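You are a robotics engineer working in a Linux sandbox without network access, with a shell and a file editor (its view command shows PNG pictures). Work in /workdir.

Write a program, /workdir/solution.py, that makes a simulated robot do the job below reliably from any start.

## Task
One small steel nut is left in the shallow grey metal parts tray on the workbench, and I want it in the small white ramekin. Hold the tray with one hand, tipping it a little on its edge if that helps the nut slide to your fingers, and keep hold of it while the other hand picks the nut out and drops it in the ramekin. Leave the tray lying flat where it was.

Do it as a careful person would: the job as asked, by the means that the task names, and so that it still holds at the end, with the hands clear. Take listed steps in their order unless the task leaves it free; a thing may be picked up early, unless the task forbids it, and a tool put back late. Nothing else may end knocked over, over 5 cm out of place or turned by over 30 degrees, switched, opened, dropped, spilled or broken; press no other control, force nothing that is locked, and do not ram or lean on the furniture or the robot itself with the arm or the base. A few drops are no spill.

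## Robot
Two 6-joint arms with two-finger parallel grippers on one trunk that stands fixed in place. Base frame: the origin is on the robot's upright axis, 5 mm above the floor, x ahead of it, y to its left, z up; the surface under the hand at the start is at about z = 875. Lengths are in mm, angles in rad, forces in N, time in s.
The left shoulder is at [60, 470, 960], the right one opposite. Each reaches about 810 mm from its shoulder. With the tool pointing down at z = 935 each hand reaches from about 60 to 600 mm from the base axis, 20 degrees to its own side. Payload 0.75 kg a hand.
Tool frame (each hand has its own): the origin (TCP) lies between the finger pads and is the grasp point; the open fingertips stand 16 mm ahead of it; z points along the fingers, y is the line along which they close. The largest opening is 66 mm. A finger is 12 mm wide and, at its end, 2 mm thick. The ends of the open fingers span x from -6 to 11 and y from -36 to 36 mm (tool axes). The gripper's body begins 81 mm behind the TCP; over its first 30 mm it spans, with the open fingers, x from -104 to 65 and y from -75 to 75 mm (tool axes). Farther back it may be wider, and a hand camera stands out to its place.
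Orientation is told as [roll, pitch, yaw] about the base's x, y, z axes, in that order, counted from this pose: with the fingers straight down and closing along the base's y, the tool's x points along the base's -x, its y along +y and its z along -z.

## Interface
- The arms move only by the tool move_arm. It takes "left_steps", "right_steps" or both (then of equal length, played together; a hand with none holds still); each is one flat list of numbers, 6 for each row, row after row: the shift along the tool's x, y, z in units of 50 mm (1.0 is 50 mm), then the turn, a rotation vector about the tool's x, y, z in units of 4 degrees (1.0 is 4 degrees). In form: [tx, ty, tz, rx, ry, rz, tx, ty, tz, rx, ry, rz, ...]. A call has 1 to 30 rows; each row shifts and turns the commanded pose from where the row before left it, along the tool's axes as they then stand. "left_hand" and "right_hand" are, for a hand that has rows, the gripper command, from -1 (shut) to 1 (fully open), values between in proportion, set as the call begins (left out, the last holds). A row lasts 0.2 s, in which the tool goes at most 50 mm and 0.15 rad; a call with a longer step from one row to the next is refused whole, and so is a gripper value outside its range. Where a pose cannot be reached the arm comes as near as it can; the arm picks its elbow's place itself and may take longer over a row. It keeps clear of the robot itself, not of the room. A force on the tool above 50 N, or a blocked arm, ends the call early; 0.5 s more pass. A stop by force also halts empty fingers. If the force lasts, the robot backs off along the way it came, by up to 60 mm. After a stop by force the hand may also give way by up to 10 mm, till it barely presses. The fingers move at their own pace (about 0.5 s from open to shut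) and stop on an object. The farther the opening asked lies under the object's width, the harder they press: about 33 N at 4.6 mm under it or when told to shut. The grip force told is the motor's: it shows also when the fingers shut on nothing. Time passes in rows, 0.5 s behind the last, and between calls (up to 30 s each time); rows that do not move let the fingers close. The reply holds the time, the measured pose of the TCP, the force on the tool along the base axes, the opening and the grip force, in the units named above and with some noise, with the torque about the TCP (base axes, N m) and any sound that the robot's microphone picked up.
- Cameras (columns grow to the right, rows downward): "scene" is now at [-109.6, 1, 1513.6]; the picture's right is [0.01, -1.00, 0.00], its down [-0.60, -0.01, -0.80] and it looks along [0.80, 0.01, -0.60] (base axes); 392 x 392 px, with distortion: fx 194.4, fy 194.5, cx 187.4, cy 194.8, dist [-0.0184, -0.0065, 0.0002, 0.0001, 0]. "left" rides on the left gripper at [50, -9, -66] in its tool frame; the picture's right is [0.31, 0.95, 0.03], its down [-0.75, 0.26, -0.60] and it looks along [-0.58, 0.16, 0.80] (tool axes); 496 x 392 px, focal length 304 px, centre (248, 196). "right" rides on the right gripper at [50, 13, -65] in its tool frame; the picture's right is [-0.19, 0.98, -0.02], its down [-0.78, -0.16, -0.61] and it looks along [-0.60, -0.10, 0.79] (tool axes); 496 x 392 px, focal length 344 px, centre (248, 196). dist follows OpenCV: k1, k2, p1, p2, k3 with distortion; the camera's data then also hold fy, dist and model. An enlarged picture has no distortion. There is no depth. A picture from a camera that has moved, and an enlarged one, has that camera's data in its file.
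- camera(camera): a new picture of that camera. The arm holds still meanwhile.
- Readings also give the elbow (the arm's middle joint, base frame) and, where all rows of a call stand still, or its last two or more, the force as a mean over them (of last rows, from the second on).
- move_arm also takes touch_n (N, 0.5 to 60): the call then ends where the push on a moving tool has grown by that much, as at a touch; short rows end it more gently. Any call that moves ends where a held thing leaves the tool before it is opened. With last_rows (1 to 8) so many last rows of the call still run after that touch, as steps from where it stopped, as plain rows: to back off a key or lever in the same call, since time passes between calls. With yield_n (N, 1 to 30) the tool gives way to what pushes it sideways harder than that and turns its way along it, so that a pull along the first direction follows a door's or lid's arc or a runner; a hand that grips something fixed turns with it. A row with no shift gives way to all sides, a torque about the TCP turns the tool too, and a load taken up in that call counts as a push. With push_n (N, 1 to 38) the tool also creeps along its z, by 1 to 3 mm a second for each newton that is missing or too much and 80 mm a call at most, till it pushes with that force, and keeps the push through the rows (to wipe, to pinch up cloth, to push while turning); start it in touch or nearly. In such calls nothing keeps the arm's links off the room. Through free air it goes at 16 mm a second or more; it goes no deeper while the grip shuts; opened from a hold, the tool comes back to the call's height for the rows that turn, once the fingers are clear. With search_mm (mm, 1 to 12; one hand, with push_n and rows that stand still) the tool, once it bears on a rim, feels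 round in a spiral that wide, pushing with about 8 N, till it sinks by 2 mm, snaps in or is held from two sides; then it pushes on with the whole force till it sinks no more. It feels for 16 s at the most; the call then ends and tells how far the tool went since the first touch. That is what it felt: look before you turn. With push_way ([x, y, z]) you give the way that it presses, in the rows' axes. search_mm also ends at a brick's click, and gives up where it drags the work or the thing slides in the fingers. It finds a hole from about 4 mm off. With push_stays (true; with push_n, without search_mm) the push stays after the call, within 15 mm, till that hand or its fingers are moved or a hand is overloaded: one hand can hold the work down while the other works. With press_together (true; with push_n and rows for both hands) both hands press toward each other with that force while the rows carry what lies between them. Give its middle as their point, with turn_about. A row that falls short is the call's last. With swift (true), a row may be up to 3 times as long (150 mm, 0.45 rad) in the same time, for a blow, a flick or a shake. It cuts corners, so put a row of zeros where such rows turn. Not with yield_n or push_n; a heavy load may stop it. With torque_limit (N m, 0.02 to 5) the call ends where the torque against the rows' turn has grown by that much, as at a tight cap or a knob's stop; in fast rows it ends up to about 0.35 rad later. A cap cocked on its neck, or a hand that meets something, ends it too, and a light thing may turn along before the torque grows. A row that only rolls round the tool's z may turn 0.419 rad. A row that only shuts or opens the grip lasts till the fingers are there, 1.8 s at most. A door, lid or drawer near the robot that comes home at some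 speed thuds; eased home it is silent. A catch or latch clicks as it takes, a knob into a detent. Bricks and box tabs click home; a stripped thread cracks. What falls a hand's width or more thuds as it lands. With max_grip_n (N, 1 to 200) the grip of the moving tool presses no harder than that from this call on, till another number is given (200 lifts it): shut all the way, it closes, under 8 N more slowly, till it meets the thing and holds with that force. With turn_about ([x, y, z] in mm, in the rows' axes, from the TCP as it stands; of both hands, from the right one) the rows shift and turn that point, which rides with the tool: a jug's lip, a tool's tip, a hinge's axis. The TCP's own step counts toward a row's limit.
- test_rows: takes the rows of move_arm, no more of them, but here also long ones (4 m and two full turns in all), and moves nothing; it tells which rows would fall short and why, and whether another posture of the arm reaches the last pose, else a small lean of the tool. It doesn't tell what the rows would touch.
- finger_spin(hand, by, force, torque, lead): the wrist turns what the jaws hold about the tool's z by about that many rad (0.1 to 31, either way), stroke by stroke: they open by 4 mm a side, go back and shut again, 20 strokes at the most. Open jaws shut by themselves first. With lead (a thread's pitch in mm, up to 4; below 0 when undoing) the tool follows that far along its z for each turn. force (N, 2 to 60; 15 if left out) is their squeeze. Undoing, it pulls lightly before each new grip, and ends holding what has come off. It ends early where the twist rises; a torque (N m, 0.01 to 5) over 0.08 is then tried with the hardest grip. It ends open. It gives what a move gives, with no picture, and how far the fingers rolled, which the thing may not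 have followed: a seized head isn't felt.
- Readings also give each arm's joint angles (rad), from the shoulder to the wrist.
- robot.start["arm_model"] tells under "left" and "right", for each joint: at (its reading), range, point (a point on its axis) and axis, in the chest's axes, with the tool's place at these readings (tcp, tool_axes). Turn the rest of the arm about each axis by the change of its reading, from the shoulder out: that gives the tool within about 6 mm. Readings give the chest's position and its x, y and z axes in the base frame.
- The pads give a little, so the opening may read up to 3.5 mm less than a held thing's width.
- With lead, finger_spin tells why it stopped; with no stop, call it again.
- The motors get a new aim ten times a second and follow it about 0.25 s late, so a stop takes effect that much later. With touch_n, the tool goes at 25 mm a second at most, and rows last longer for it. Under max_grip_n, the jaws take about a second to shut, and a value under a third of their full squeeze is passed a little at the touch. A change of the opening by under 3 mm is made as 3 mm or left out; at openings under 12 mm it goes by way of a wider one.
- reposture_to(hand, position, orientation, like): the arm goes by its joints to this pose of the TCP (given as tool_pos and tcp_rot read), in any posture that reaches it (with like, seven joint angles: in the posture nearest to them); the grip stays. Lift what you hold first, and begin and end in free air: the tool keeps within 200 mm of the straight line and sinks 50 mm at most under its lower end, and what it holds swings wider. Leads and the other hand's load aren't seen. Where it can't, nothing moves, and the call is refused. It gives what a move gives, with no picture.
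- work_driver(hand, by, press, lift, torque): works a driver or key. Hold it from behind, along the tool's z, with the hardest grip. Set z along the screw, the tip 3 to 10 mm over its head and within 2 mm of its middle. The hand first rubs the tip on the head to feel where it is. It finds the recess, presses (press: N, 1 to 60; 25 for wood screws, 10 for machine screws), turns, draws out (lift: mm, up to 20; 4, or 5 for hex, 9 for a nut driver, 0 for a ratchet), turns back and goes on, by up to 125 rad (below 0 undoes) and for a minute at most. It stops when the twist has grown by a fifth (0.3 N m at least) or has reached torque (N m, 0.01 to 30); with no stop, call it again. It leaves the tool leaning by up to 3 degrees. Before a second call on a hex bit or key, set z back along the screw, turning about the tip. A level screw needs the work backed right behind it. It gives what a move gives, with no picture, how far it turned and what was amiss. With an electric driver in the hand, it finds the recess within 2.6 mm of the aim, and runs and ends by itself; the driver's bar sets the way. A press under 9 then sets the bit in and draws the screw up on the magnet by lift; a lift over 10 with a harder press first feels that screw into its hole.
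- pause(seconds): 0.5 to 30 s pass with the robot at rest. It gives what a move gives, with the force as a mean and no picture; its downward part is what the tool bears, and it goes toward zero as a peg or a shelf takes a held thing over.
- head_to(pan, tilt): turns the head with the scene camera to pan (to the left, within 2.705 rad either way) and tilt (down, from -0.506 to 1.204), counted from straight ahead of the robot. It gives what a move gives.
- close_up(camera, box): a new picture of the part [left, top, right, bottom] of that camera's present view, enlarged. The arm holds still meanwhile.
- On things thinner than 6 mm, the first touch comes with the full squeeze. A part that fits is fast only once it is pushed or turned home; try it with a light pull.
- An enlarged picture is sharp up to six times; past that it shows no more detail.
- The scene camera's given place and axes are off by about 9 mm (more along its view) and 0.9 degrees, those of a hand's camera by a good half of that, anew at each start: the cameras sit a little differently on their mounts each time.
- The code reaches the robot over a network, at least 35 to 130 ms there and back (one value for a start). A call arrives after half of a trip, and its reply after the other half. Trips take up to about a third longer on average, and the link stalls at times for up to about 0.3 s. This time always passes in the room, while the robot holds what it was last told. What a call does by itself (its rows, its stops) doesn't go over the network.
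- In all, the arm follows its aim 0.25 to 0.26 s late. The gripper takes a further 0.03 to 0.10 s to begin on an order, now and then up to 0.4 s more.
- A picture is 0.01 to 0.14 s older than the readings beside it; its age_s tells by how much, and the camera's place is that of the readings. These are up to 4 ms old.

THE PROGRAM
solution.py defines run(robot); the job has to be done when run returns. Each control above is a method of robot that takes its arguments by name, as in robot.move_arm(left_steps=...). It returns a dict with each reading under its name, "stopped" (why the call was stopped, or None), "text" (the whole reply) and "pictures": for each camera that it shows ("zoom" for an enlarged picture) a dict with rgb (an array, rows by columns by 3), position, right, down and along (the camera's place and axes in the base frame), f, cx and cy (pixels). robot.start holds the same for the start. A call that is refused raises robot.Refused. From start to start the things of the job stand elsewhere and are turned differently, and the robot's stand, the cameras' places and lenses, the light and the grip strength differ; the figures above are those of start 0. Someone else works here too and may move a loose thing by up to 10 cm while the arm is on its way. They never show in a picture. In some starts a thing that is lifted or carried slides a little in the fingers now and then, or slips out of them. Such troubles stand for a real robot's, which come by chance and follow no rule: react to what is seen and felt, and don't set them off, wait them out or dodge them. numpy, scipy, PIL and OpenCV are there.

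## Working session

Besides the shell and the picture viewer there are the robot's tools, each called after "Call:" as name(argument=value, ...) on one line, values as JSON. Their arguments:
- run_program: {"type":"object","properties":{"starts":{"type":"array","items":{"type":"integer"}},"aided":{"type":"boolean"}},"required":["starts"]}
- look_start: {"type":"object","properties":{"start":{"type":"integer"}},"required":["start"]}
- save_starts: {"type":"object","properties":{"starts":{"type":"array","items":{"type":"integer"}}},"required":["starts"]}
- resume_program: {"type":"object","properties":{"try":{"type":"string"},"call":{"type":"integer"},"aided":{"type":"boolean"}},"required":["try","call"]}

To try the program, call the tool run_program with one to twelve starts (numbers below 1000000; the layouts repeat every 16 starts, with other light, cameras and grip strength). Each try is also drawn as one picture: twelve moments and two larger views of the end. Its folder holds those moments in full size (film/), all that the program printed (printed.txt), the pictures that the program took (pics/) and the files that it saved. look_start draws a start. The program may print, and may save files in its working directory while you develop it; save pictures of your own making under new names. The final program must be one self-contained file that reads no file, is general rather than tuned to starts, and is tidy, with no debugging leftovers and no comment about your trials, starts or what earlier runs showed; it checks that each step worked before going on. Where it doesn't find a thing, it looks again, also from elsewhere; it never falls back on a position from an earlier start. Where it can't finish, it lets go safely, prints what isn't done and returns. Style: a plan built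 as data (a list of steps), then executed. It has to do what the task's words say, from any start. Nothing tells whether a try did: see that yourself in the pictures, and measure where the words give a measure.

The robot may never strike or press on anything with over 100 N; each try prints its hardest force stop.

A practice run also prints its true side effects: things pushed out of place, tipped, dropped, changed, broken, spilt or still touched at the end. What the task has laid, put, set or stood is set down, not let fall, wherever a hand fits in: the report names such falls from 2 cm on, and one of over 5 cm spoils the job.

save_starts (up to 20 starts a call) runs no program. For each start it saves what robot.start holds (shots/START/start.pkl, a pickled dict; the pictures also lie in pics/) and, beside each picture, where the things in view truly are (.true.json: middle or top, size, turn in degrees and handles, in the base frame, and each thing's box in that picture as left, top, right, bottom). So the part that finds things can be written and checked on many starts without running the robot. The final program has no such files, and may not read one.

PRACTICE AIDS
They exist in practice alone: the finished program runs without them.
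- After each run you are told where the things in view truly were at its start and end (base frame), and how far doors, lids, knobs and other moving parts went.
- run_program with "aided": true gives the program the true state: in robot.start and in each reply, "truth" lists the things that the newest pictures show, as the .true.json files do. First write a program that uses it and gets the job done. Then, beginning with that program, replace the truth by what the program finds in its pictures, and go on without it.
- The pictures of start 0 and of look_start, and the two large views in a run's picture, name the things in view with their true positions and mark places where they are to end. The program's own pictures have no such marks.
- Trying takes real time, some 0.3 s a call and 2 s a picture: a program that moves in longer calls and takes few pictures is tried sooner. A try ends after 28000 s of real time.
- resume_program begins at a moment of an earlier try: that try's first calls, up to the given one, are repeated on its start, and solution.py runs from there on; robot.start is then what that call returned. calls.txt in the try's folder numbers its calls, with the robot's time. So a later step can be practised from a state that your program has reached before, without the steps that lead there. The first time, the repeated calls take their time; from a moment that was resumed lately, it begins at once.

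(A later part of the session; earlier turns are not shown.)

View /workdir/m_right.png

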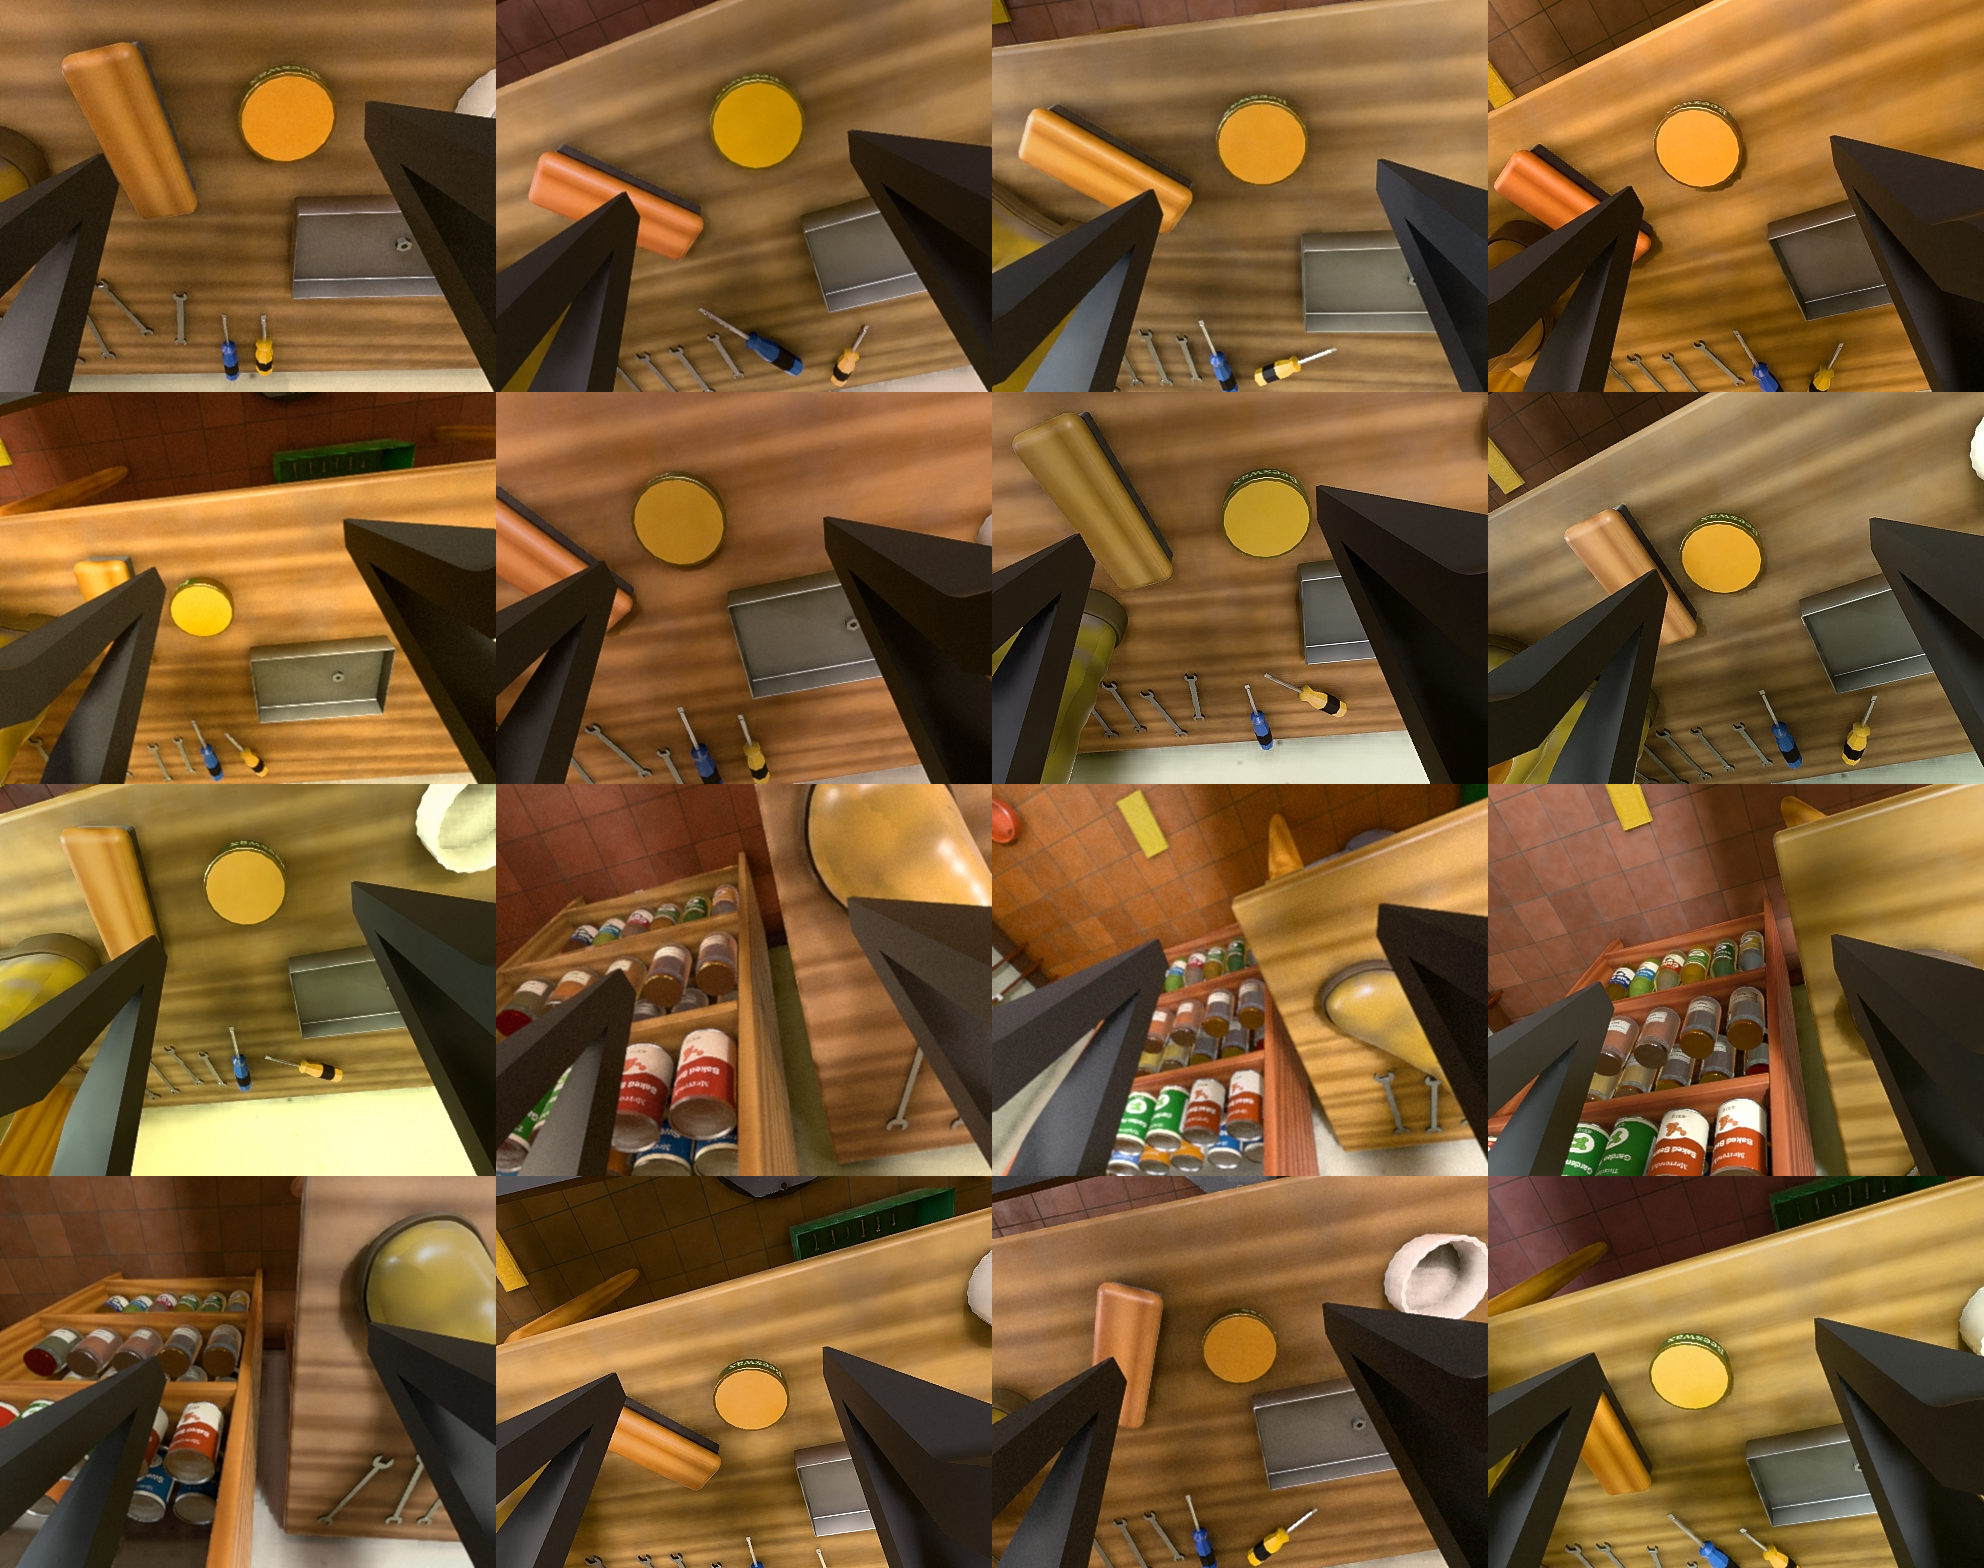

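View /workdir/m_left.png

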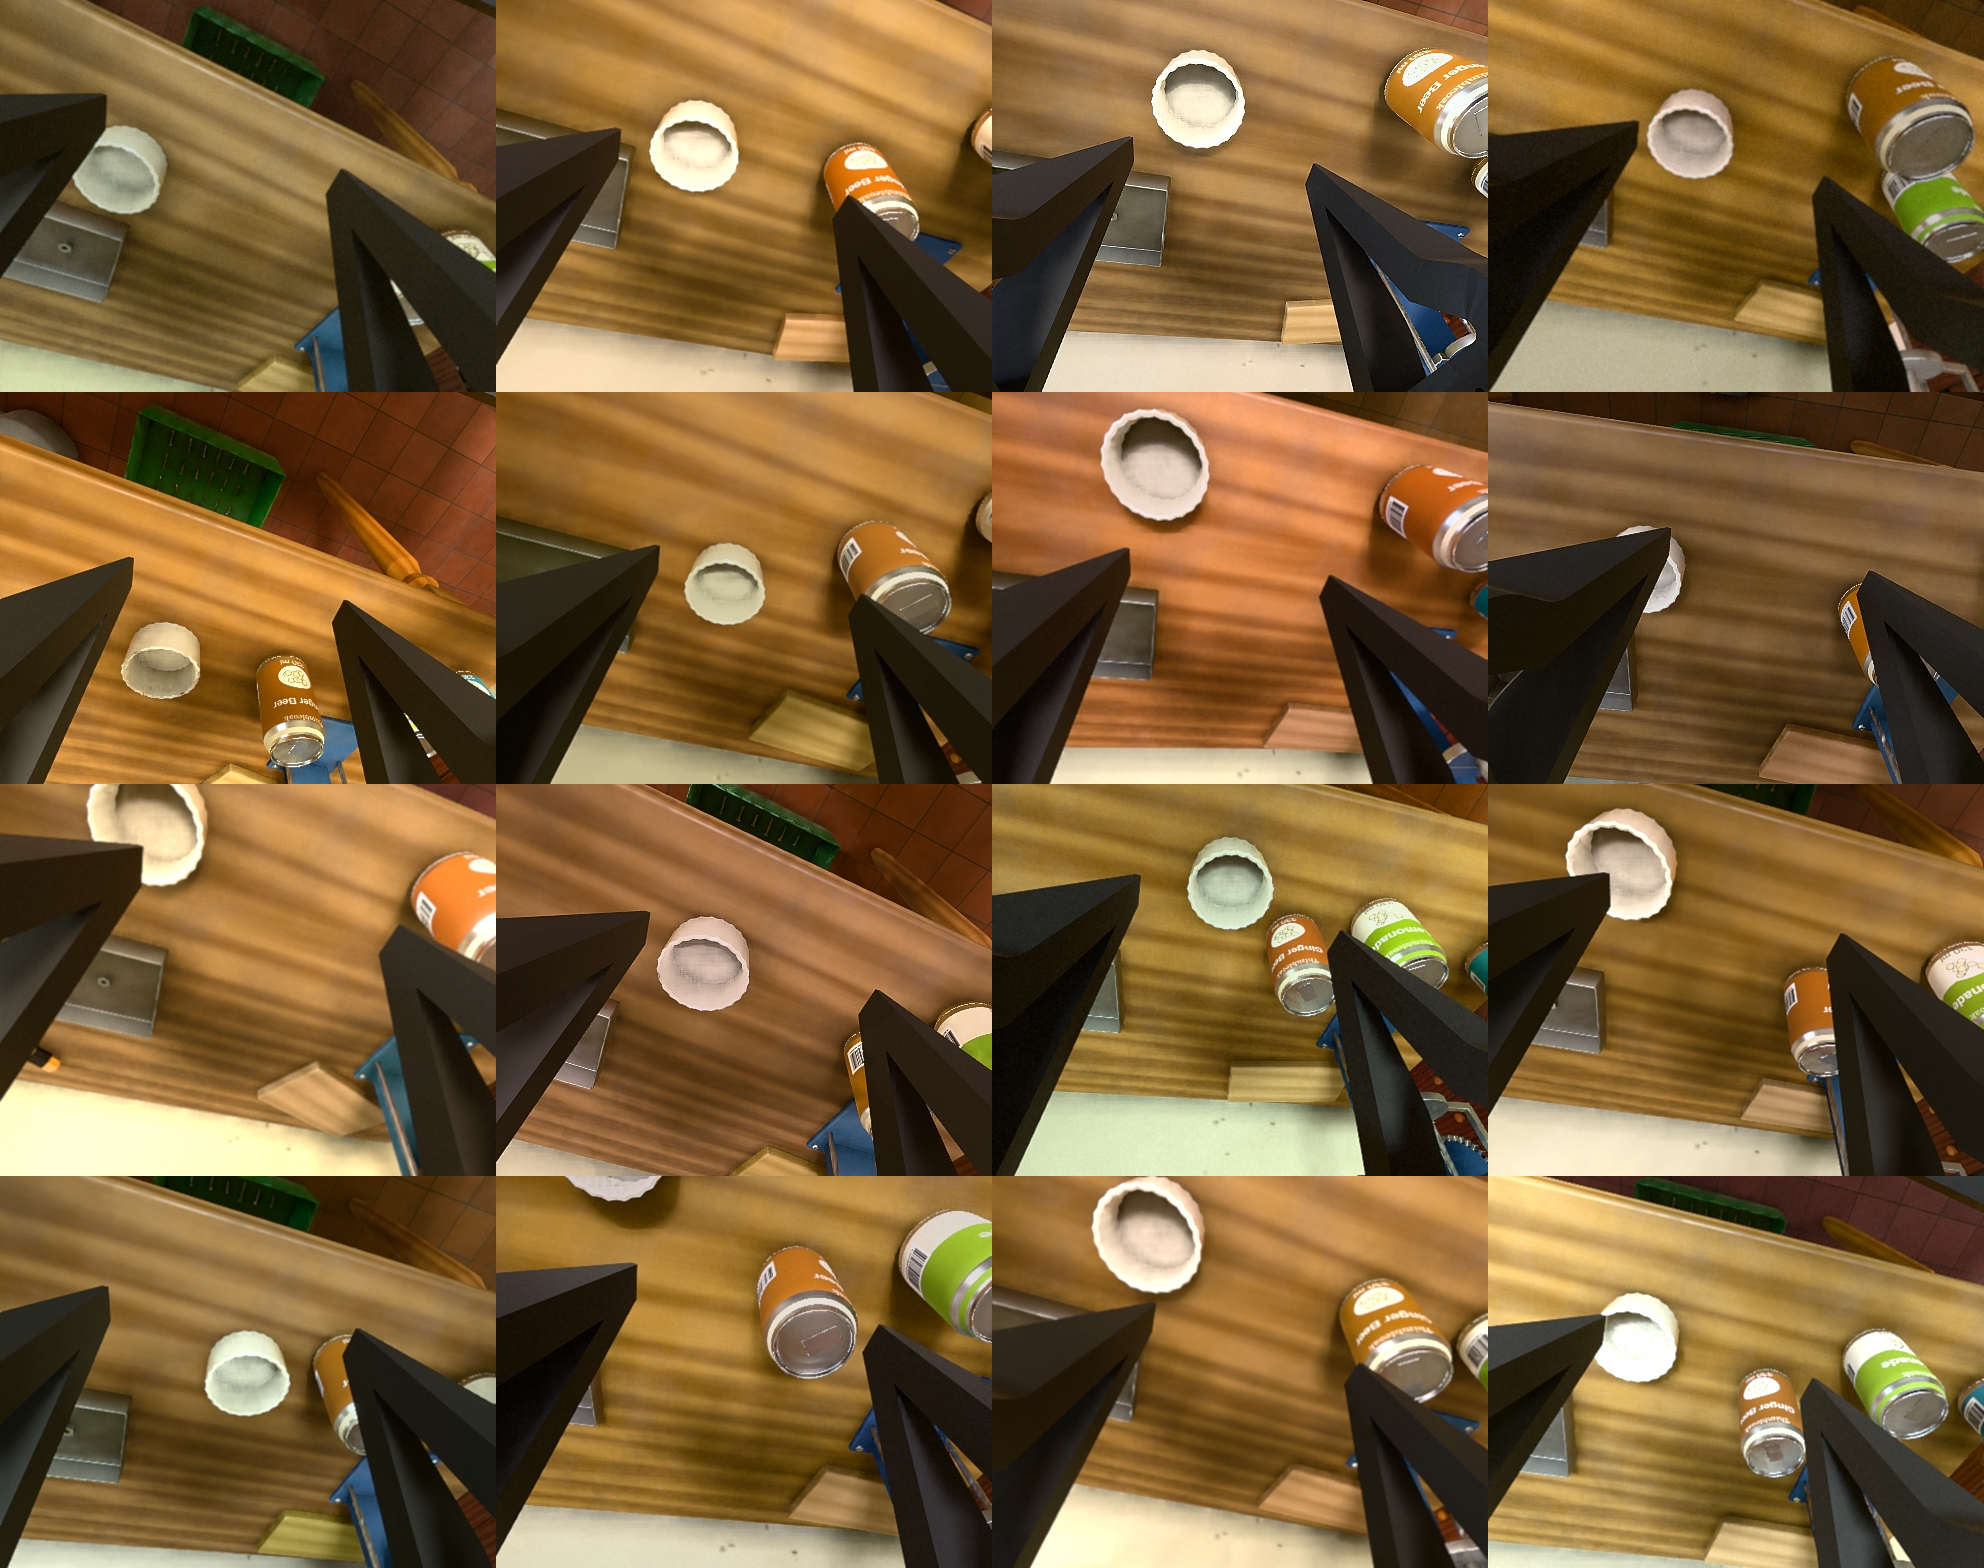

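Call:
save_starts(starts=[16,17,18,19,20,21,22,23,24,25,26,27,28,29,30,31,36,52,68,1004])

```text
shots/16: start.pkl, pics/000_scene.true.json, pics/000_right.true.json, pics/000_left.true.json
shots/17: start.pkl, pics/000_scene.true.json, pics/000_right.true.json, pics/000_left.true.json
shots/18: start.pkl, pics/000_scene.true.json, pics/000_right.true.json, pics/000_left.true.json
shots/19: start.pkl, pics/000_scene.true.json, pics/000_right.true.json, pics/000_left.true.json
shots/20: start.pkl, pics/000_scene.true.json, pics/000_right.true.json, pics/000_left.true.json
shots/21: start.pkl, pics/000_scene.true.json, pics/000_right.true.json, pics/000_left.true.json
shots/22: start.pkl, pics/000_scene.true.json, pics/000_right.true.json, pics/000_left.true.json
shots/23: start.pkl, pics/000_scene.true.json, pics/000_right.true.json, pics/000_left.true.json
shots/24: start.pkl, pics/000_scene.true.json, pics/000_right.true.json, pics/000_left.true.json
shots/25: start.pkl, pics/000_scene.true.json, pics/000_right.true.json, pics/000_left.true.json
shots/26: start.pkl, pics/000_scene.true.json, pics/000_right.true.json, pics/000_left.true.json
shots/27: start.pkl, pics/000_scene.true.json, pics/000_right.true.json, pics/000_left.true.json
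shots/28: start.pkl, pics/000_scene.true.json, pics/000_right.true.json, pics/000_left.true.json
shots/29: start.pkl, pics/000_scene.true.json, pics/000_right.true.json, pics/000_left.true.json
shots/30: start.pkl, pics/000_scene.true.json, pics/000_right.true.json, pics/000_left.true.json
shots/31: start.pkl, pics/000_scene.true.json, pics/000_right.true.json, pics/000_left.true.json
shots/36: start.pkl, pics/000_scene.true.json, pics/000_right.true.json, pics/000_left.true.json
shots/52: start.pkl, pics/000_scene.true.json, pics/000_right.true.json, pics/000_left.true.json
shots/68: start.pkl, pics/000_scene.true.json, pics/000_right.true.json, pics/000_left.true.json
shots/1004: start.pkl, pics/000_scene.true.json, pics/000_right.true.json, pics/000_left.true.json
```

```bash
cd /workdir && cat > lst.py <<'E'
import pickle,json,sys
for i in map(int,sys.argv[1:]):
    d=pickle.load(open(f'shots/{i}/start.pkl','rb'))
    T={}
    for c in ('scene','left','right'):
        for t in json.load(open(f'shots/{i}/pics/000_{c}.true.json'))['things']: T[t['name']]=t
    s=f"{i} ({i%16}) R{[int(v) for v in d['right_tool_pos']]}"
    for n,t in T.items():
        if n in('bolt tray','steel nut','ramekin'): s+=f" {n.split()[-1]}:{[int(v) for v in t['centre']]}{[int(v) for v in t['size']]}/{t['yaw']:.0f}"
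        elif 'size' in t and n.split()[-1] in('can','boot','beeswax','brush'): s+=f" {n.split()[-1]}:{[int(v) for v in t['centre'][:2]]}"+(f"/{t['yaw']:.0f}" if 'r boot' in n else '')
    print(s.replace(', ',','))
E
python3 lst.py 0 16 1 17 2 18 3 19 4 20 36 52 68 9 25 10 26 11 27 12 28 1004 15 31
```

```text
0 (0) R[306,-177,1103] tray:[574,-62,890][200,140,30]/-97 nut:[578,-32,882][18,16,7]/-97 ramekin:[421,35,896][84,84,42]/176 beeswax:[396,-154] brush:[393,-283] can:[419,344] boot:[361,-525]/-112 can:[414,441]
16 (0) R[263,-121,1102] tray:[574,-62,890][200,140,30]/-97 nut:[578,-32,882][18,16,7]/-97 ramekin:[421,35,896][84,84,42]/176 beeswax:[396,-154] brush:[393,-282] can:[419,344] can:[414,441] boot:[361,-525]/-112
1 (1) R[278,-80,1107] tray:[530,27,896][200,140,30]/-89 ramekin:[424,186,902][84,84,42]/-169 beeswax:[342,-88] brush:[378,-239] can:[399,359] can:[302,481] boot:[468,-454]/-77 can:[356,572]
17 (1) R[283,-63,1107] tray:[530,27,896][200,140,30]/-89 ramekin:[424,186,902][84,84,42]/-169 beeswax:[342,-88] can:[399,359] brush:[378,-239] can:[302,481] boot:[472,-450]/-81 can:[356,572]
2 (2) R[276,-88,1104] tray:[534,28,893][200,140,30]/-92 nut:[535,58,885][16,14,6]/-92 ramekin:[358,154,899][84,84,42]/-42 beeswax:[342,-100] can:[307,369] brush:[352,-249] boot:[406,-406]/-127 can:[386,537]
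18 (2) R[280,-74,1104] tray:[534,28,893][200,140,30]/-92 nut:[535,58,885][16,14,6]/-92 ramekin:[358,154,899][84,84,42]/-42 beeswax:[342,-100] can:[307,369] brush:[352,-249] boot:[406,-405]/-127 can:[386,537]
3 (3) R[315,-162,1109] tray:[546,-97,896][200,140,30]/-85 ramekin:[383,76,902][84,84,42]/111 can:[277,234] beeswax:[372,-237] can:[347,331] brush:[401,-386] boot:[510,-569]/-46 can:[276,491]
19 (3) R[314,-163,1109] tray:[546,-97,896][200,140,30]/-85 nut:[544,-67,889][18,15,7]/-85 ramekin:[383,76,902][84,84,42]/111 can:[277,234] beeswax:[372,-237] can:[347,331] brush:[401,-386] boot:[510,-569]/-46 can:[276,491]
4 (4) R[291,-201,1126] tray:[613,-165,890][200,140,30]/-96 nut:[616,-135,882][18,16,7]/-96 ramekin:[517,50,896][84,84,42]/38 beeswax:[445,-300] can:[521,198] brush:[426,-405] can:[491,323] boot:[411,-609]/-115
20 (4) R[312,-165,1103] tray:[613,-165,890][200,140,30]/-96 nut:[616,-135,882][18,16,7]/-96 ramekin:[517,50,896][84,84,42]/38 beeswax:[445,-300] can:[521,198] brush:[426,-405] can:[491,323] boot:[411,-609]/-115
36 (4) R[288,-751,1105] tray:[613,-165,890][200,140,30]/-96 ramekin:[517,50,896][84,84,42]/38 boot:[411,-609]/-115 can:[521,198] can:[491,323] brush:[426,-405]
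52 (4) R[314,-162,1103] tray:[613,-165,890][200,140,30]/-96 nut:[616,-135,882][18,16,7]/-96 ramekin:[517,50,896][84,84,42]/38 beeswax:[445,-300] can:[521,198] brush:[426,-405] can:[491,323] boot:[411,-609]/-115
68 (4) R[298,-191,1130] tray:[613,-165,890][200,140,30]/-96 nut:[616,-135,882][18,16,7]/-96 ramekin:[517,49,896][84,84,42]/38 beeswax:[445,-300] can:[521,197] brush:[425,-405] can:[491,323] boot:[411,-609]/-115
9 (9) R[312,-730,1109] tray:[563,-100,896][200,140,30]/-96 ramekin:[406,87,902][84,84,42]/145 boot:[423,-593]/-151 can:[462,300] can:[396,375] beeswax:[387,-213] brush:[361,-343]
25 (9) R[304,-181,1109] tray:[563,-100,896][200,140,30]/-96 nut:[566,-71,889][18,16,7]/-96 ramekin:[406,87,902][84,84,42]/145 beeswax:[387,-213] brush:[361,-343] can:[462,300] can:[396,375] boot:[423,-593]/-151
10 (10) R[266,-641,1118] tray:[562,-51,890][200,140,30]/-85 ramekin:[350,150,896][84,84,42]/-7 can:[401,245] can:[353,337] boot:[544,-501]/-123 brush:[425,-326]
26 (10) R[341,-705,1091] tray:[562,-51,890][200,140,30]/-85 ramekin:[350,150,896][84,84,42]/-7 can:[401,244] can:[353,337] boot:[543,-501]/-123 brush:[425,-326]
11 (11) R[318,-728,1095] tray:[581,-69,894][200,140,30]/-88 ramekin:[352,53,900][84,84,42]/-22 can:[450,276] boot:[536,-539]/-123 can:[368,417] beeswax:[434,-193] can:[330,508]
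27 (11) R[265,-118,1106] tray:[581,-69,894][200,140,30]/-88 nut:[580,-39,887][18,16,7]/-88 ramekin:[352,53,900][84,84,42]/-22 beeswax:[434,-193] can:[450,276] brush:[451,-322] can:[368,417] can:[330,508]
12 (12) R[343,-694,1111] tray:[560,-46,901][200,140,30]/-94 nut:[562,-16,894][17,15,6]/-94 ramekin:[425,178,907][84,84,42]/-135 can:[397,280] boot:[448,-500]/-138 beeswax:[366,-174] can:[417,461]
28 (12) R[268,-110,1139] tray:[560,-46,901][200,140,30]/-94 nut:[562,-16,894][17,15,6]/-94 ramekin:[425,178,907][84,84,42]/-135 can:[397,280] beeswax:[366,-174] brush:[407,-269] can:[417,461] boot:[448,-500]/-138 can:[377,564]
1004 (12) R[344,-696,1113] tray:[560,-45,901][200,140,30]/-94 ramekin:[425,178,907][84,84,42]/-135 can:[397,280] boot:[447,-500]/-137 can:[417,461] can:[377,564] beeswax:[366,-174]
15 (15) R[289,-204,1104] tray:[593,-123,891][200,140,30]/-84 nut:[589,-93,883][17,15,7]/-84 ramekin:[405,35,897][84,84,42]/136 beeswax:[422,-270] can:[436,193] can:[348,287] brush:[492,-388] can:[356,459] boot:[501,-604]/-64
31 (15) R[293,-198,1104] tray:[593,-123,891][200,140,30]/-84 nut:[589,-93,883][17,15,7]/-84 ramekin:[405,35,897][84,84,42]/136 can:[436,193] can:[348,287] beeswax:[422,-270] brush:[492,-388] can:[356,459] boot:[501,-604]/-64
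```

```bash
mkdir -p /workdir/dev && cd /workdir && cat > dev/explib.py <<'E'
import numpy as np, pickle, os, time
from scipy.spatial.transform import Rotation as Rot
R0=np.diag([-1.,1,-1])
def pose(r,h):
    return np.array(r[h+'_tool_pos'],float), Rot.from_euler('xyz',r[h+'_tcp_rot']).as_matrix()@R0
def rows(p0,Ra,p1,Rb,step=40,ang=0.13,n=None):
    rv=Rot.from_matrix(Ra.T@Rb).as_rotvec()
    n=n or int(max(1,np.ceil(np.linalg.norm(p1-p0)/step),np.ceil(np.linalg.norm(rv)/ang)))
    out=[];R=Ra
    for i in range(n):
        out.append(list(R.T@(p1-p0)/n/50)+list(np.degrees(rv/n)/4))
        R=R@Rot.from_rotvec(rv/n).as_matrix()
    return out
def ori(yaw,tilt=0,spin=0):
    return Rot.from_euler('z',yaw,degrees=True).as_matrix()@Rot.from_euler('y',-tilt,degrees=True).as_matrix()@R0@Rot.from_euler('z',spin,degrees=True).as_matrix()
class X:
    def __init__(s,robot):
        s.r=robot; s.last=robot.start; s.log=[('start',{},robot.start)]
        s.cmd={h:pose(robot.start,h) for h in('left','right')}
    def call(s,name,tag='',**k):
        r=getattr(s.r,name)(**k); s.log.append((name+':'+tag,k,r))
        if 'left_tool_pos' in r: s.last=r
        return r
    def rep(s,h,tag=''):
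        p,R=pose(s.last,h);c,C=s.cmd[h];r=s.last
        print(tag,h,'t',r['t'],'p',p.round(1),'err',(p-c).round(1),np.degrees(Rot.from_matrix(R@C.T).as_rotvec()).round(1),'F',r[h+'_force'],'M',r[h+'_moment'],'w',r[h+'_grip_width'],r[h+'_grip_force'],r['stopped'])
    def go(s,h,p,R=None,grip=None,step=40,pad=0,**k):
        p=np.array(p,float); R=s.cmd[h][1] if R is None else R
        rr=rows(*s.cmd[h],p,R,step=step)+[[0]*6]*pad
        for i in range(0,len(rr),30):
            a={h+'_steps':[float(v) for row in rr[i:i+30] for v in row]}
            if grip is not None: a[h+'_hand']=grip
            r=s.call('move_arm',**a,**k)
        s.cmd[h]=(p,R); s.rep(h); return r
    def save(s):
        pickle.dump(s.log,open('log.pkl','wb'))
E
cat dev/explib.py > solution.py; cat >> solution.py <<'E'
def proj(c,P):
    d=P-c['position']; z=d@c['along']
    return c['cx']+c['f']*(d@c['right'])/z, c['cy']+c['f']*(d@c['down'])/z
def run(robot):
    x=X(robot)
    try:
        print(os.getcwd(), os.path.exists('/workdir/dev/explib.py'))
        r=x.go('left',x.cmd['left'][0]); print(r['text']); print(r.keys(), r['pictures'].keys())
        r=x.go('left',x.cmd['left'][0])
        r=x.go('left',x.cmd['left'][0])
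        x.go('right',[250,-250,1150],ori(45))
        sc=robot.start['pictures']['scene']
        def zoom(tag):
            p,R=pose(x.last,'left'); u,v=proj(sc,p-R[:,2]*80)
            r=x.call('close_up',tag,camera='scene',box=[int(u-60),int(v-60),int(u+60),int(v+60)])
            return r
        x.go('left',[250,100,1150],ori(0,-35))
        r=zoom('front'); print(r['text'], r.keys()); print({k:(v if k!='rgb' else v.shape) for k,v in r['pictures']['zoom'].items()})
        x.go('left',[250,100,1150],ori(0,-35,90)); zoom('side')
        x.go('left',[250,100,1150],ori(0,-35,180)); zoom('back')
        x.go('left',[250,100,1150],ori(0,-35,180),grip=-1,pad=3); zoom('back shut')
        x.go('left',[250,100,1150],ori(0,-35,90))
        x.go('left',[400,100,1100],ori(-45,0))
        r=x.call('camera',camera='left'); print(r['text'])
        for g in (-0.5,0,0.5,1):
            x.go('left',[400,100,1100],grip=g,pad=3)
            x.call('camera',camera='left')
        x.go('left',[250,250,1150],ori(-45,0))
        x.go('right',[480,-130,1020],ori(40,0))
        x.call('camera',camera='right')
        x.call('close_up',camera='right',box=[124,50,372,246])
        r=x.call('test_rows',right_steps=[-8,0,0,0,0,0]); print(r['text'])
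    finally: x.save()
E
```

```text
(no output)
```

Call:
run_program(starts=[0], aided=true)

```text
start 0: the program ran to its end; ended at 34 s after 28 calls; force stops 0; side effects: none; picture: runs/003_start0/film.png
truly, at the start (base frame, mm): bolt tray middle [574.0, -62.0, 890.0], turned -97.0 degrees; steel nut middle [578.0, -32.0, 882.0], turned -97.0 degrees; ramekin middle [421.0, 35.0, 896.0], turned 176.0 degrees; tin of beeswax middle [396.0, -154.0, 885.0], turned -92.0 degrees; boot brush middle [393.0, -283.0, 895.0], turned -87.0 degrees; empty ginger beer can middle [419.0, 344.0, 932.0], turned -141.0 degrees; rubber boot middle [361.0, -525.0, 1061.0], turned -112.0 degrees; empty lemonade can middle [414.0, 441.0, 932.0], turned -72.0 degrees
truly, at the end (base frame, mm): bolt tray middle [574.0, -62.0, 890.0], turned -97.0 degrees; steel nut middle [578.0, -32.0, 882.0], turned -97.0 degrees; ramekin middle [421.0, 35.0, 896.0], turned 176.0 degrees; tin of beeswax middle [396.0, -154.0, 885.0], turned -92.0 degrees; boot brush middle [393.0, -283.0, 895.0], turned -87.0 degrees; empty ginger beer can middle [419.0, 344.0, 932.0], turned -141.0 degrees; empty lemonade can middle [414.0, 441.0, 932.0], turned -72.0 degrees; eight millimetre spanner middle [696.0, -335.0, 877.0], turned -105.0 degrees; ten millimetre spanner middle [658.0, -405.0, 877.0], turned -79.0 degrees; screwdriver middle [763.0, -220.0, 888.0], turned -96.0 degrees; rubber boot middle [361.0, -525.0, 1061.0], turned -112.0 degrees; screwdriver middle [766.0, -276.0, 887.0], turned -96.0 degrees; empty tonic can middle [483.0, 505.0, 932.0], turned -85.0 degrees; can crusher ram middle [639.0, 435.0, 1052.0], slid to -0.0 (shut 0.0, open 122.0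); twelve millimetre spanner middle [706.0, -471.0, 877.0], turned -97.0 degrees
truly, parts that move: can crusher ram slides from 0 (shut) to 122 (open) mm: -0 at the start, -0 to -0 on the way, -0 at the end; can crusher lever turns from 0 (shut) to 115 (open) degrees: -0 at the start, -0 to -0 on the way, -0 at the end
 M [-0.15, -0.14, -0.01] w 66.0 0.1 None
 left t 2.5 p [ 266.4  116.1 1103.1] err [0. 0. 0.] [0. 0. 0.] F [-1.5, 2.2, -2.3] M [-0.11, -0.15, 0.0] w 66.0 0.2 None
 right t 4.6 p [ 252.7 -246.2 1146.7] err [ 2.7  3.8 -3.3] [-0.2  0.3 -0.2] F [10.1, 11.9, 9.7] M [0.31, -0.16, 0.0] w 66.0 0.1 None
 left t 6.1 p [ 252.8  105.8 1140.2] err [ 2.8  5.8 -9.8] [-0.5 -9.5  0.1] F [-16.9, 19.3, -15.9] M [-0.3, -0.26, 0.2] w 66.0 0.1 None
3.24 times; it has an f, cx and cy of its own dict_keys(['stopped', 'text', '3.24 times; it has an f, cx and cy of its own', 'truth', 'pictures'])
{'position': array([-1.0960e+02,  1.0000e+00,  1.5136e+03]), 'right': array([ 0.0105, -0.9999,  0.    ]), 'down': array([-0.5976, -0.0063, -0.8018]), 'along': array([ 0.8018,  0.0085, -0.5976]), 'f': 630.3, 'cx': 328.1, 'cy': 192.0, 'age_s': 0.031, 'rgb': (392, 392, 3)}
 left t 9.5 p [ 253.3  105.5 1139.6] err [  3.3   5.5 -10.4] [-0.2 -9.1  0.5] F [-3.0, 3.0, -1.2] M [-0.04, 0.09, -0.01] w 66.0 0.0 None
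 left t 12.9 p [ 253.4  105.4 1139.4] err [  3.4   5.4 -10.6] [-0.  -9.1  0.8] F [-12.1, 14.7, -12.6] M [-0.34, -0.17, 0.17] w 66.0 0.0 None
 left t 14.9 p [ 253.4  105.4 1139.4] err [  3.4   5.4 -10.6] [-0.3 -9.1  0.2] F [-7.9, 10.3, -6.9] M [-0.12, -0.04, 0.06] w 0.0 26.2 None
 left t 18.3 p [ 253.4  105.9 1140. ] err [  3.4   5.9 -10. ] [-0.5 -9.2 -0.1] F [2.4, -4.2, 6.0] M [0.21, 0.2, -0.21] w 0.0 26.1 None
 left t 20.5 p [ 406.   106.4 1113.9] err [ 6.   6.4 13.9] [-0.2 -8.4 -0.5] F [-17.6, 20.2, -13.7] M [0.18, 0.28, -0.06] w 0.0 26.2 None
taken
 left t 22.7 p [ 407.6  105.7 1114.5] err [ 7.6  5.7 14.5] [-0.4 -8.7 -0. ] F [0.3, -0.4, 0.3] M [-0.01, 0.1, -0.03] w 16.1 0.1 None
 left t 24.6 p [ 407.7  105.7 1114.5] err [ 7.7  5.7 14.5] [-0.5 -8.8  0. ] F [-0.2, 0.0, 0.1] M [-0.01, 0.13, -0.03] w 32.9 0.1 None
 left t 26.4 p [ 407.7  105.6 1113.2] err [ 7.7  5.6 13.2] [-0.3 -8.6  0. ] F [11.9, -13.0, 12.5] M [0.26, 0.42, -0.01] w 49.0 0.1 None
 left t 28.7 p [ 408.3  105.3 1112.2] err [ 8.3  5.3 12.2] [-0.3 -8.7 -0. ] F [-0.2, 0.6, -1.0] M [-0.19, -0.05, -0.04] w 66.0 0.1 None
 left t 30.8 p [ 256.6  251.4 1134.4] err [  6.6   1.4 -15.6] [-0.1 -8.6  0. ] F [9.1, -9.2, 7.5] M [-0.41, -0.23, -0.1] w 66.0 0.0 None
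 right t 33.0 p [ 477.9 -129.6 1022.5] err [-2.1  0.4  2.5] [0.1 0.1 0.1] F [-23.6, -18.4, -10.7] M [0.1, -0.21, 0.01] w 66.0 0.0 None
right hand would fall short: row 1 (row 1: the arm is stretched; short by 394.0 mm and 0.0 rad; no clear posture reaches the last pose from here)
```

```bash
cd /workdir; ls -R runs/003_start0 | head -120; cat runs/003_start0/printed.txt | head -40; cat runs/003_start0/calls.txt | cut -c1-200
```

```text
runs/003_start0:
calls.txt
film
film.png
log.pkl
pics
printed.txt
solution.py

runs/003_start0/film:
00_0s.png
01_6s.png
02_6s.png
03_13s.png
04_13s.png
05_18s.png
06_18s.png
07_25s.png
08_25s.png
09_31s.png
10_31s.png
11_34s.png

runs/003_start0/pics:
000_left.json
000_left.png
000_right.json
000_right.png
000_scene.json
000_scene.png
007_zoom.json
007_zoom.png
009_zoom.json
009_zoom.png
012_zoom.json
012_zoom.png
014_zoom.json
014_zoom.png
018_left.json
018_left.png
020_left.json
020_left.png
023_left.json
023_left.png
025_left.json
025_left.png
027_left.json
027_left.png
031_right.json
031_right.png
032_zoom.json
032_zoom.png
/workdir/runs/003_start0 True
 left t 0.8 p [ 266.4  116.1 1103.1] err [0. 0. 0.] [0. 0. 0.] F [-0.2, 1.6, -3.1] M [-0.12, -0.12, 0.0] w 66.0 0.1 None
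t: 0.8
left_tool_pos: [266.4, 116.1, 1103.1]
left_tcp_rot: [0.011, 0.004, 0.0]
left_force: [-0.2, 1.6, -3.1]
left_mean force: [-1.02, 1.8, -1.88]
left_moment: [-0.12, -0.12, 0.0]
left_grip_width: 66.0
left_grip_force: 0.1
left_joint angles: [1.044, 0.199, 0.0, 1.168, -0.002, 1.785, 1.044]
left_elbow: [118.9, 368.1, 1241.9]
right_tool_pos: [305.8, -176.7, 1103.4]
right_tcp_rot: [-0.005, 0.011, 0.002]
right_force: [-1.8, -1.8, -2.5]
right_mean force: [0.33, 0.84, -0.17]
right_moment: [-0.06, -0.15, -0.03]
right_grip_width: 66.0
right_grip_force: 0.1
right_joint angles: [0.871, 0.101, 0.0, 1.3, 0.005, 1.752, 0.867]
right_elbow: [117.9, -401.8, 1251.9]
left joints allow a turn about the tool's z of: [4.014, -1.92]
chest position: [0.0, -0.1, 959.9]
chest axes: [[1.0, 0.0, 0.0], [0.0, 1.0, 0.0], [0.0, 0.0, 1.0]]
head pan, tilt: [0.01, 0.641]
dict_keys(['stopped', 'text', 't', 'left_tool_pos', 'left_tcp_rot', 'left_force', 'left_mean force', 'left_moment', 'left_grip_width', 'left_grip_force', 'left_joint angles', 'left_elbow', 'right_tool_pos', 'right_tcp_rot', 'right_force', 'right_mean force', 'right_moment', 'right_grip_width', 'right_grip_force', 'right_joint angles', 'right_elbow', "left joints allow a turn about the tool's z of", 'chest position', 'chest axes', 'head pan, tilt', 'truth', 'pictures']) dict_keys([])
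 left t 1.6 p [ 266.4  116.1 1103.1] err [0. 0. 0.] [0. 0. 0.] F [-0.9, 2.4, -3.6] M [-0.15, -0.14, -0.01] w 66.0 0.1 None
 left t 2.5 p [ 266.4  116.1 1103.1] err [0. 0. 0.] [0. 0. 0.] F [-1.5, 2.2, -2.3] M [-0.11, -0.15, 0.0] w 66.0 0.2 None
 right t 4.6 p [ 252.7 -246.2 1146.7] err [ 2.7  3.8 -3.3] [-0.2  0.3 -0.2] F [10.1, 11.9, 9.7] M [0.31, -0.16, 0.0] w 66.0 0.1 None
 left t 6.1 p [ 252.8  105.8 1140.2] err [ 2.8  5.8 -9.8] [-0.5 -9.5  0.1] F [-16.9, 19.3, -15.9] M [-0.3, -0.26, 0.2] w 66.0 0.1 None
3.24 times; it has an f, cx and cy of its own dict_keys(['stopped', 'text', '3.24 times; it has an f, cx and cy of its own', 'truth', 'pictures'])
{'position': array([-1.0960e+02,  1.0000e+00,  1.5136e+03]), 'right': array([ 0.0105, -0.9999,  0.    ]), 'down': array([-0.5976, -0.0063, -0.8018]), 'along': array([ 0.8018,  0.0085, -0.5976]), 'f': 630.3, 'cx': 328.1, 'cy': 192.0, 'age_s': 0.031, 'rgb': (392, 392, 3)}
 left t 9.5 p [ 253.3  105.5 1139.6] err [  3.3   5.5 -10.4] [-0.2 -9.1  0.5] F [-3.0, 3.0, -1.2] M [-0.04, 0.09, -0.01] w 66.0 0.0 None
 left t 12.9 p [ 253.4  105.4 1139.4] err [  3.4   5.4 -10.6] [-0.  -9.1  0.8] F [-12.1, 14.7, -12.6] M [-0.34, -0.17, 0.17] w 66.0 0.0 None
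 left t 14.9 p [ 253.4  105.4 1139.4] err [  3.4   5.4 -10.6] [-0.3 -9.1  0.2] F [-7.9, 10.3, -6.9] M [-0.12, -0.04, 0.06] w 0.0 26.2 None
 left t 18.3 p [ 253.4  105.9 1140. ] err [  3.4   5.9 -10. ] [-0.5 -9.2 -0.1] F [2.4, -4.2, 6.0] M [0.21, 0.2, -0.21] w 0.0 26.1 None
 left t 20.5 p [ 406.   106.4 1113.9] err [ 6.   6.4 13.9] [-0.2 -8.4 -0.5] F [-17.6, 20.2, -13.7] M [0.18, 0.28, -0.06] w 0.0 26.2 None
taken
 left t 22.7 p [ 407.6  105.7 1114.5] err [ 7.6  5.7 14.5] [-0.4 -8.7 -0. ] F [0.3, -0.4, 0.3] M [-0.01, 0.1, -0.03] w 16.1 0.1 None
 left t 24.6 p [ 407.7  105.7 1114.5] err [ 7.7  5.7 14.5] [-0.5 -8.8  0. ] F [-0.2, 0.0, 0.1] M [-0.01, 0.13, -0.03] w 32.9 0.1 None
1 0.8 s move_arm
2 1.6 s move_arm
3 2.5 s move_arm
4 4.6 s move_arm
5 6.1 s move_arm
6 6.2 s close_up
7 9.5 s move_arm
8 9.6 s close_up
9 12.9 s move_arm
10 13.0 s close_up
11 14.9 s move_arm
12 15.0 s close_up
13 18.3 s move_arm
14 20.5 s move_arm
15 20.7 s camera
16 22.7 s move_arm
17 22.9 s camera
18 24.6 s move_arm
19 24.7 s camera
20 26.4 s move_arm
21 26.6 s camera
22 28.7 s move_arm
23 28.9 s camera
24 30.8 s move_arm
25 33.0 s move_arm
26 33.2 s camera
27 33.3 s close_up
28 33.5 s test_rows
```

View /workdir/runs/003_start0/film.png

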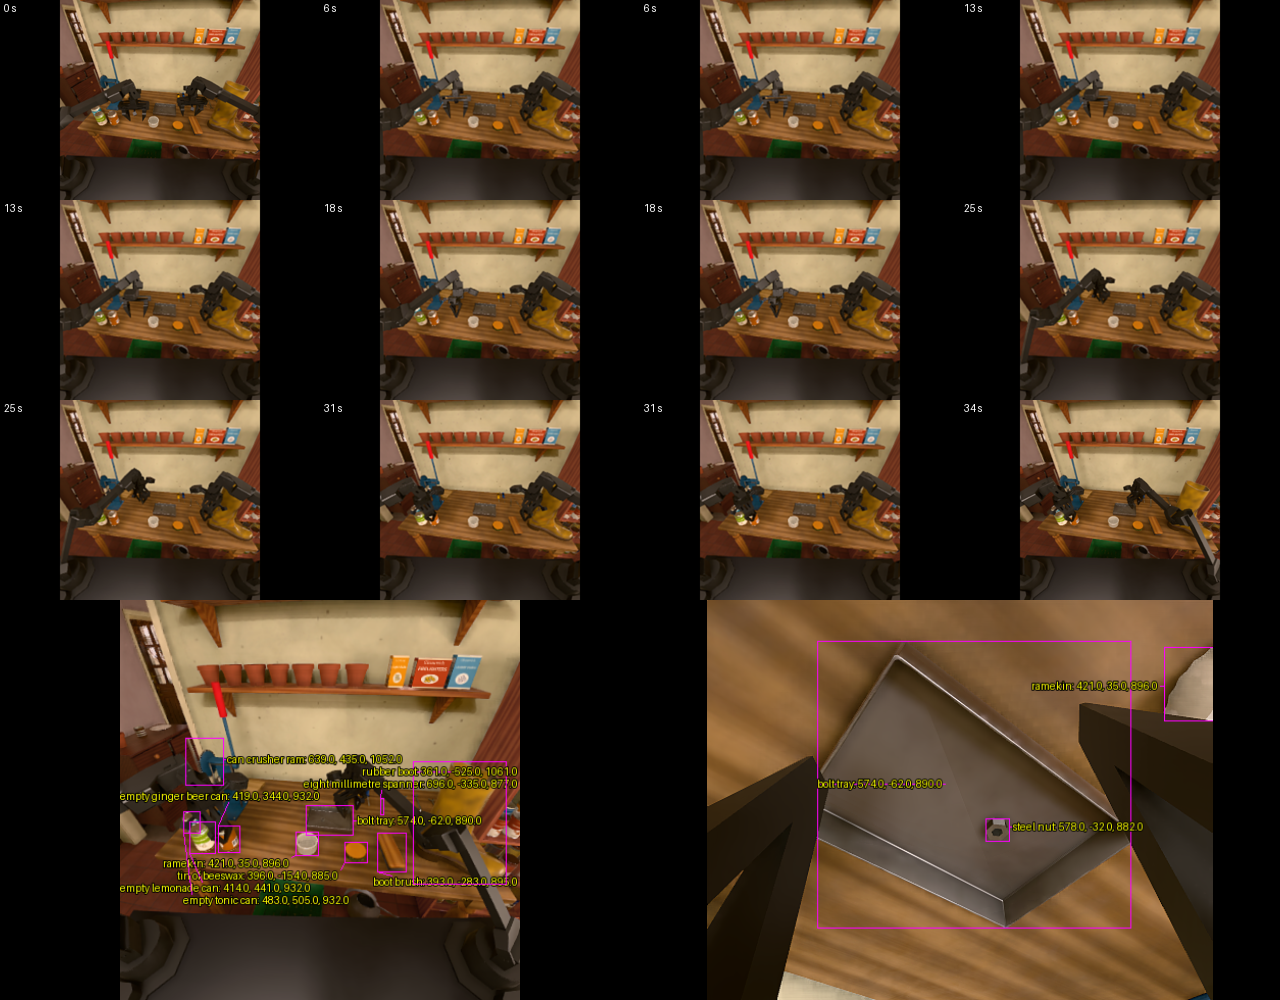

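```bash
cd /workdir && cat > dev/mont.py <<'E'
import sys
from PIL import Image, ImageDraw
out=sys.argv[1]; cols=int(sys.argv[2]); sc=float(sys.argv[3]); fs=sys.argv[4:]
ims=[Image.open(f).convert('RGB') for f in fs]
w=int(max(i.width for i in ims)*sc);h=int(max(i.height for i in ims)*sc)
W=Image.new('RGB',(w*cols,h*((len(ims)+cols-1)//cols)))
for k,(f,i) in enumerate(zip(fs,ims)):
    i=i.resize((int(i.width*sc),int(i.height*sc)),Image.LANCZOS); ImageDraw.Draw(i).text((3,3),f.replace('runs/','').replace('pics/','')[-34:],fill=(255,255,0))
    W.paste(i,((k%cols)*w,(k//cols)*h))
W.save(out)
E
cd runs/003_start0/pics; python3 -c "
from PIL import Image
import numpy as np
for n in ('007','009','012','014'):
    a=np.array(Image.open(n+'_zoom.png').convert('RGB'))/255.
    Image.fromarray((a**0.55*255).astype('uint8')).save('/tmp/z'+n+'.png')
"; python3 /workdir/dev/mont.py /workdir/m.png 2 2 /tmp/z0*.png;  python3 /workdir/dev/mont.py /workdir/m2.png 3 1.3 018_left.png 020_left.png 023_left.png 027_left.png 031_right.png 032_zoom.png
```

```text
(no output)
```

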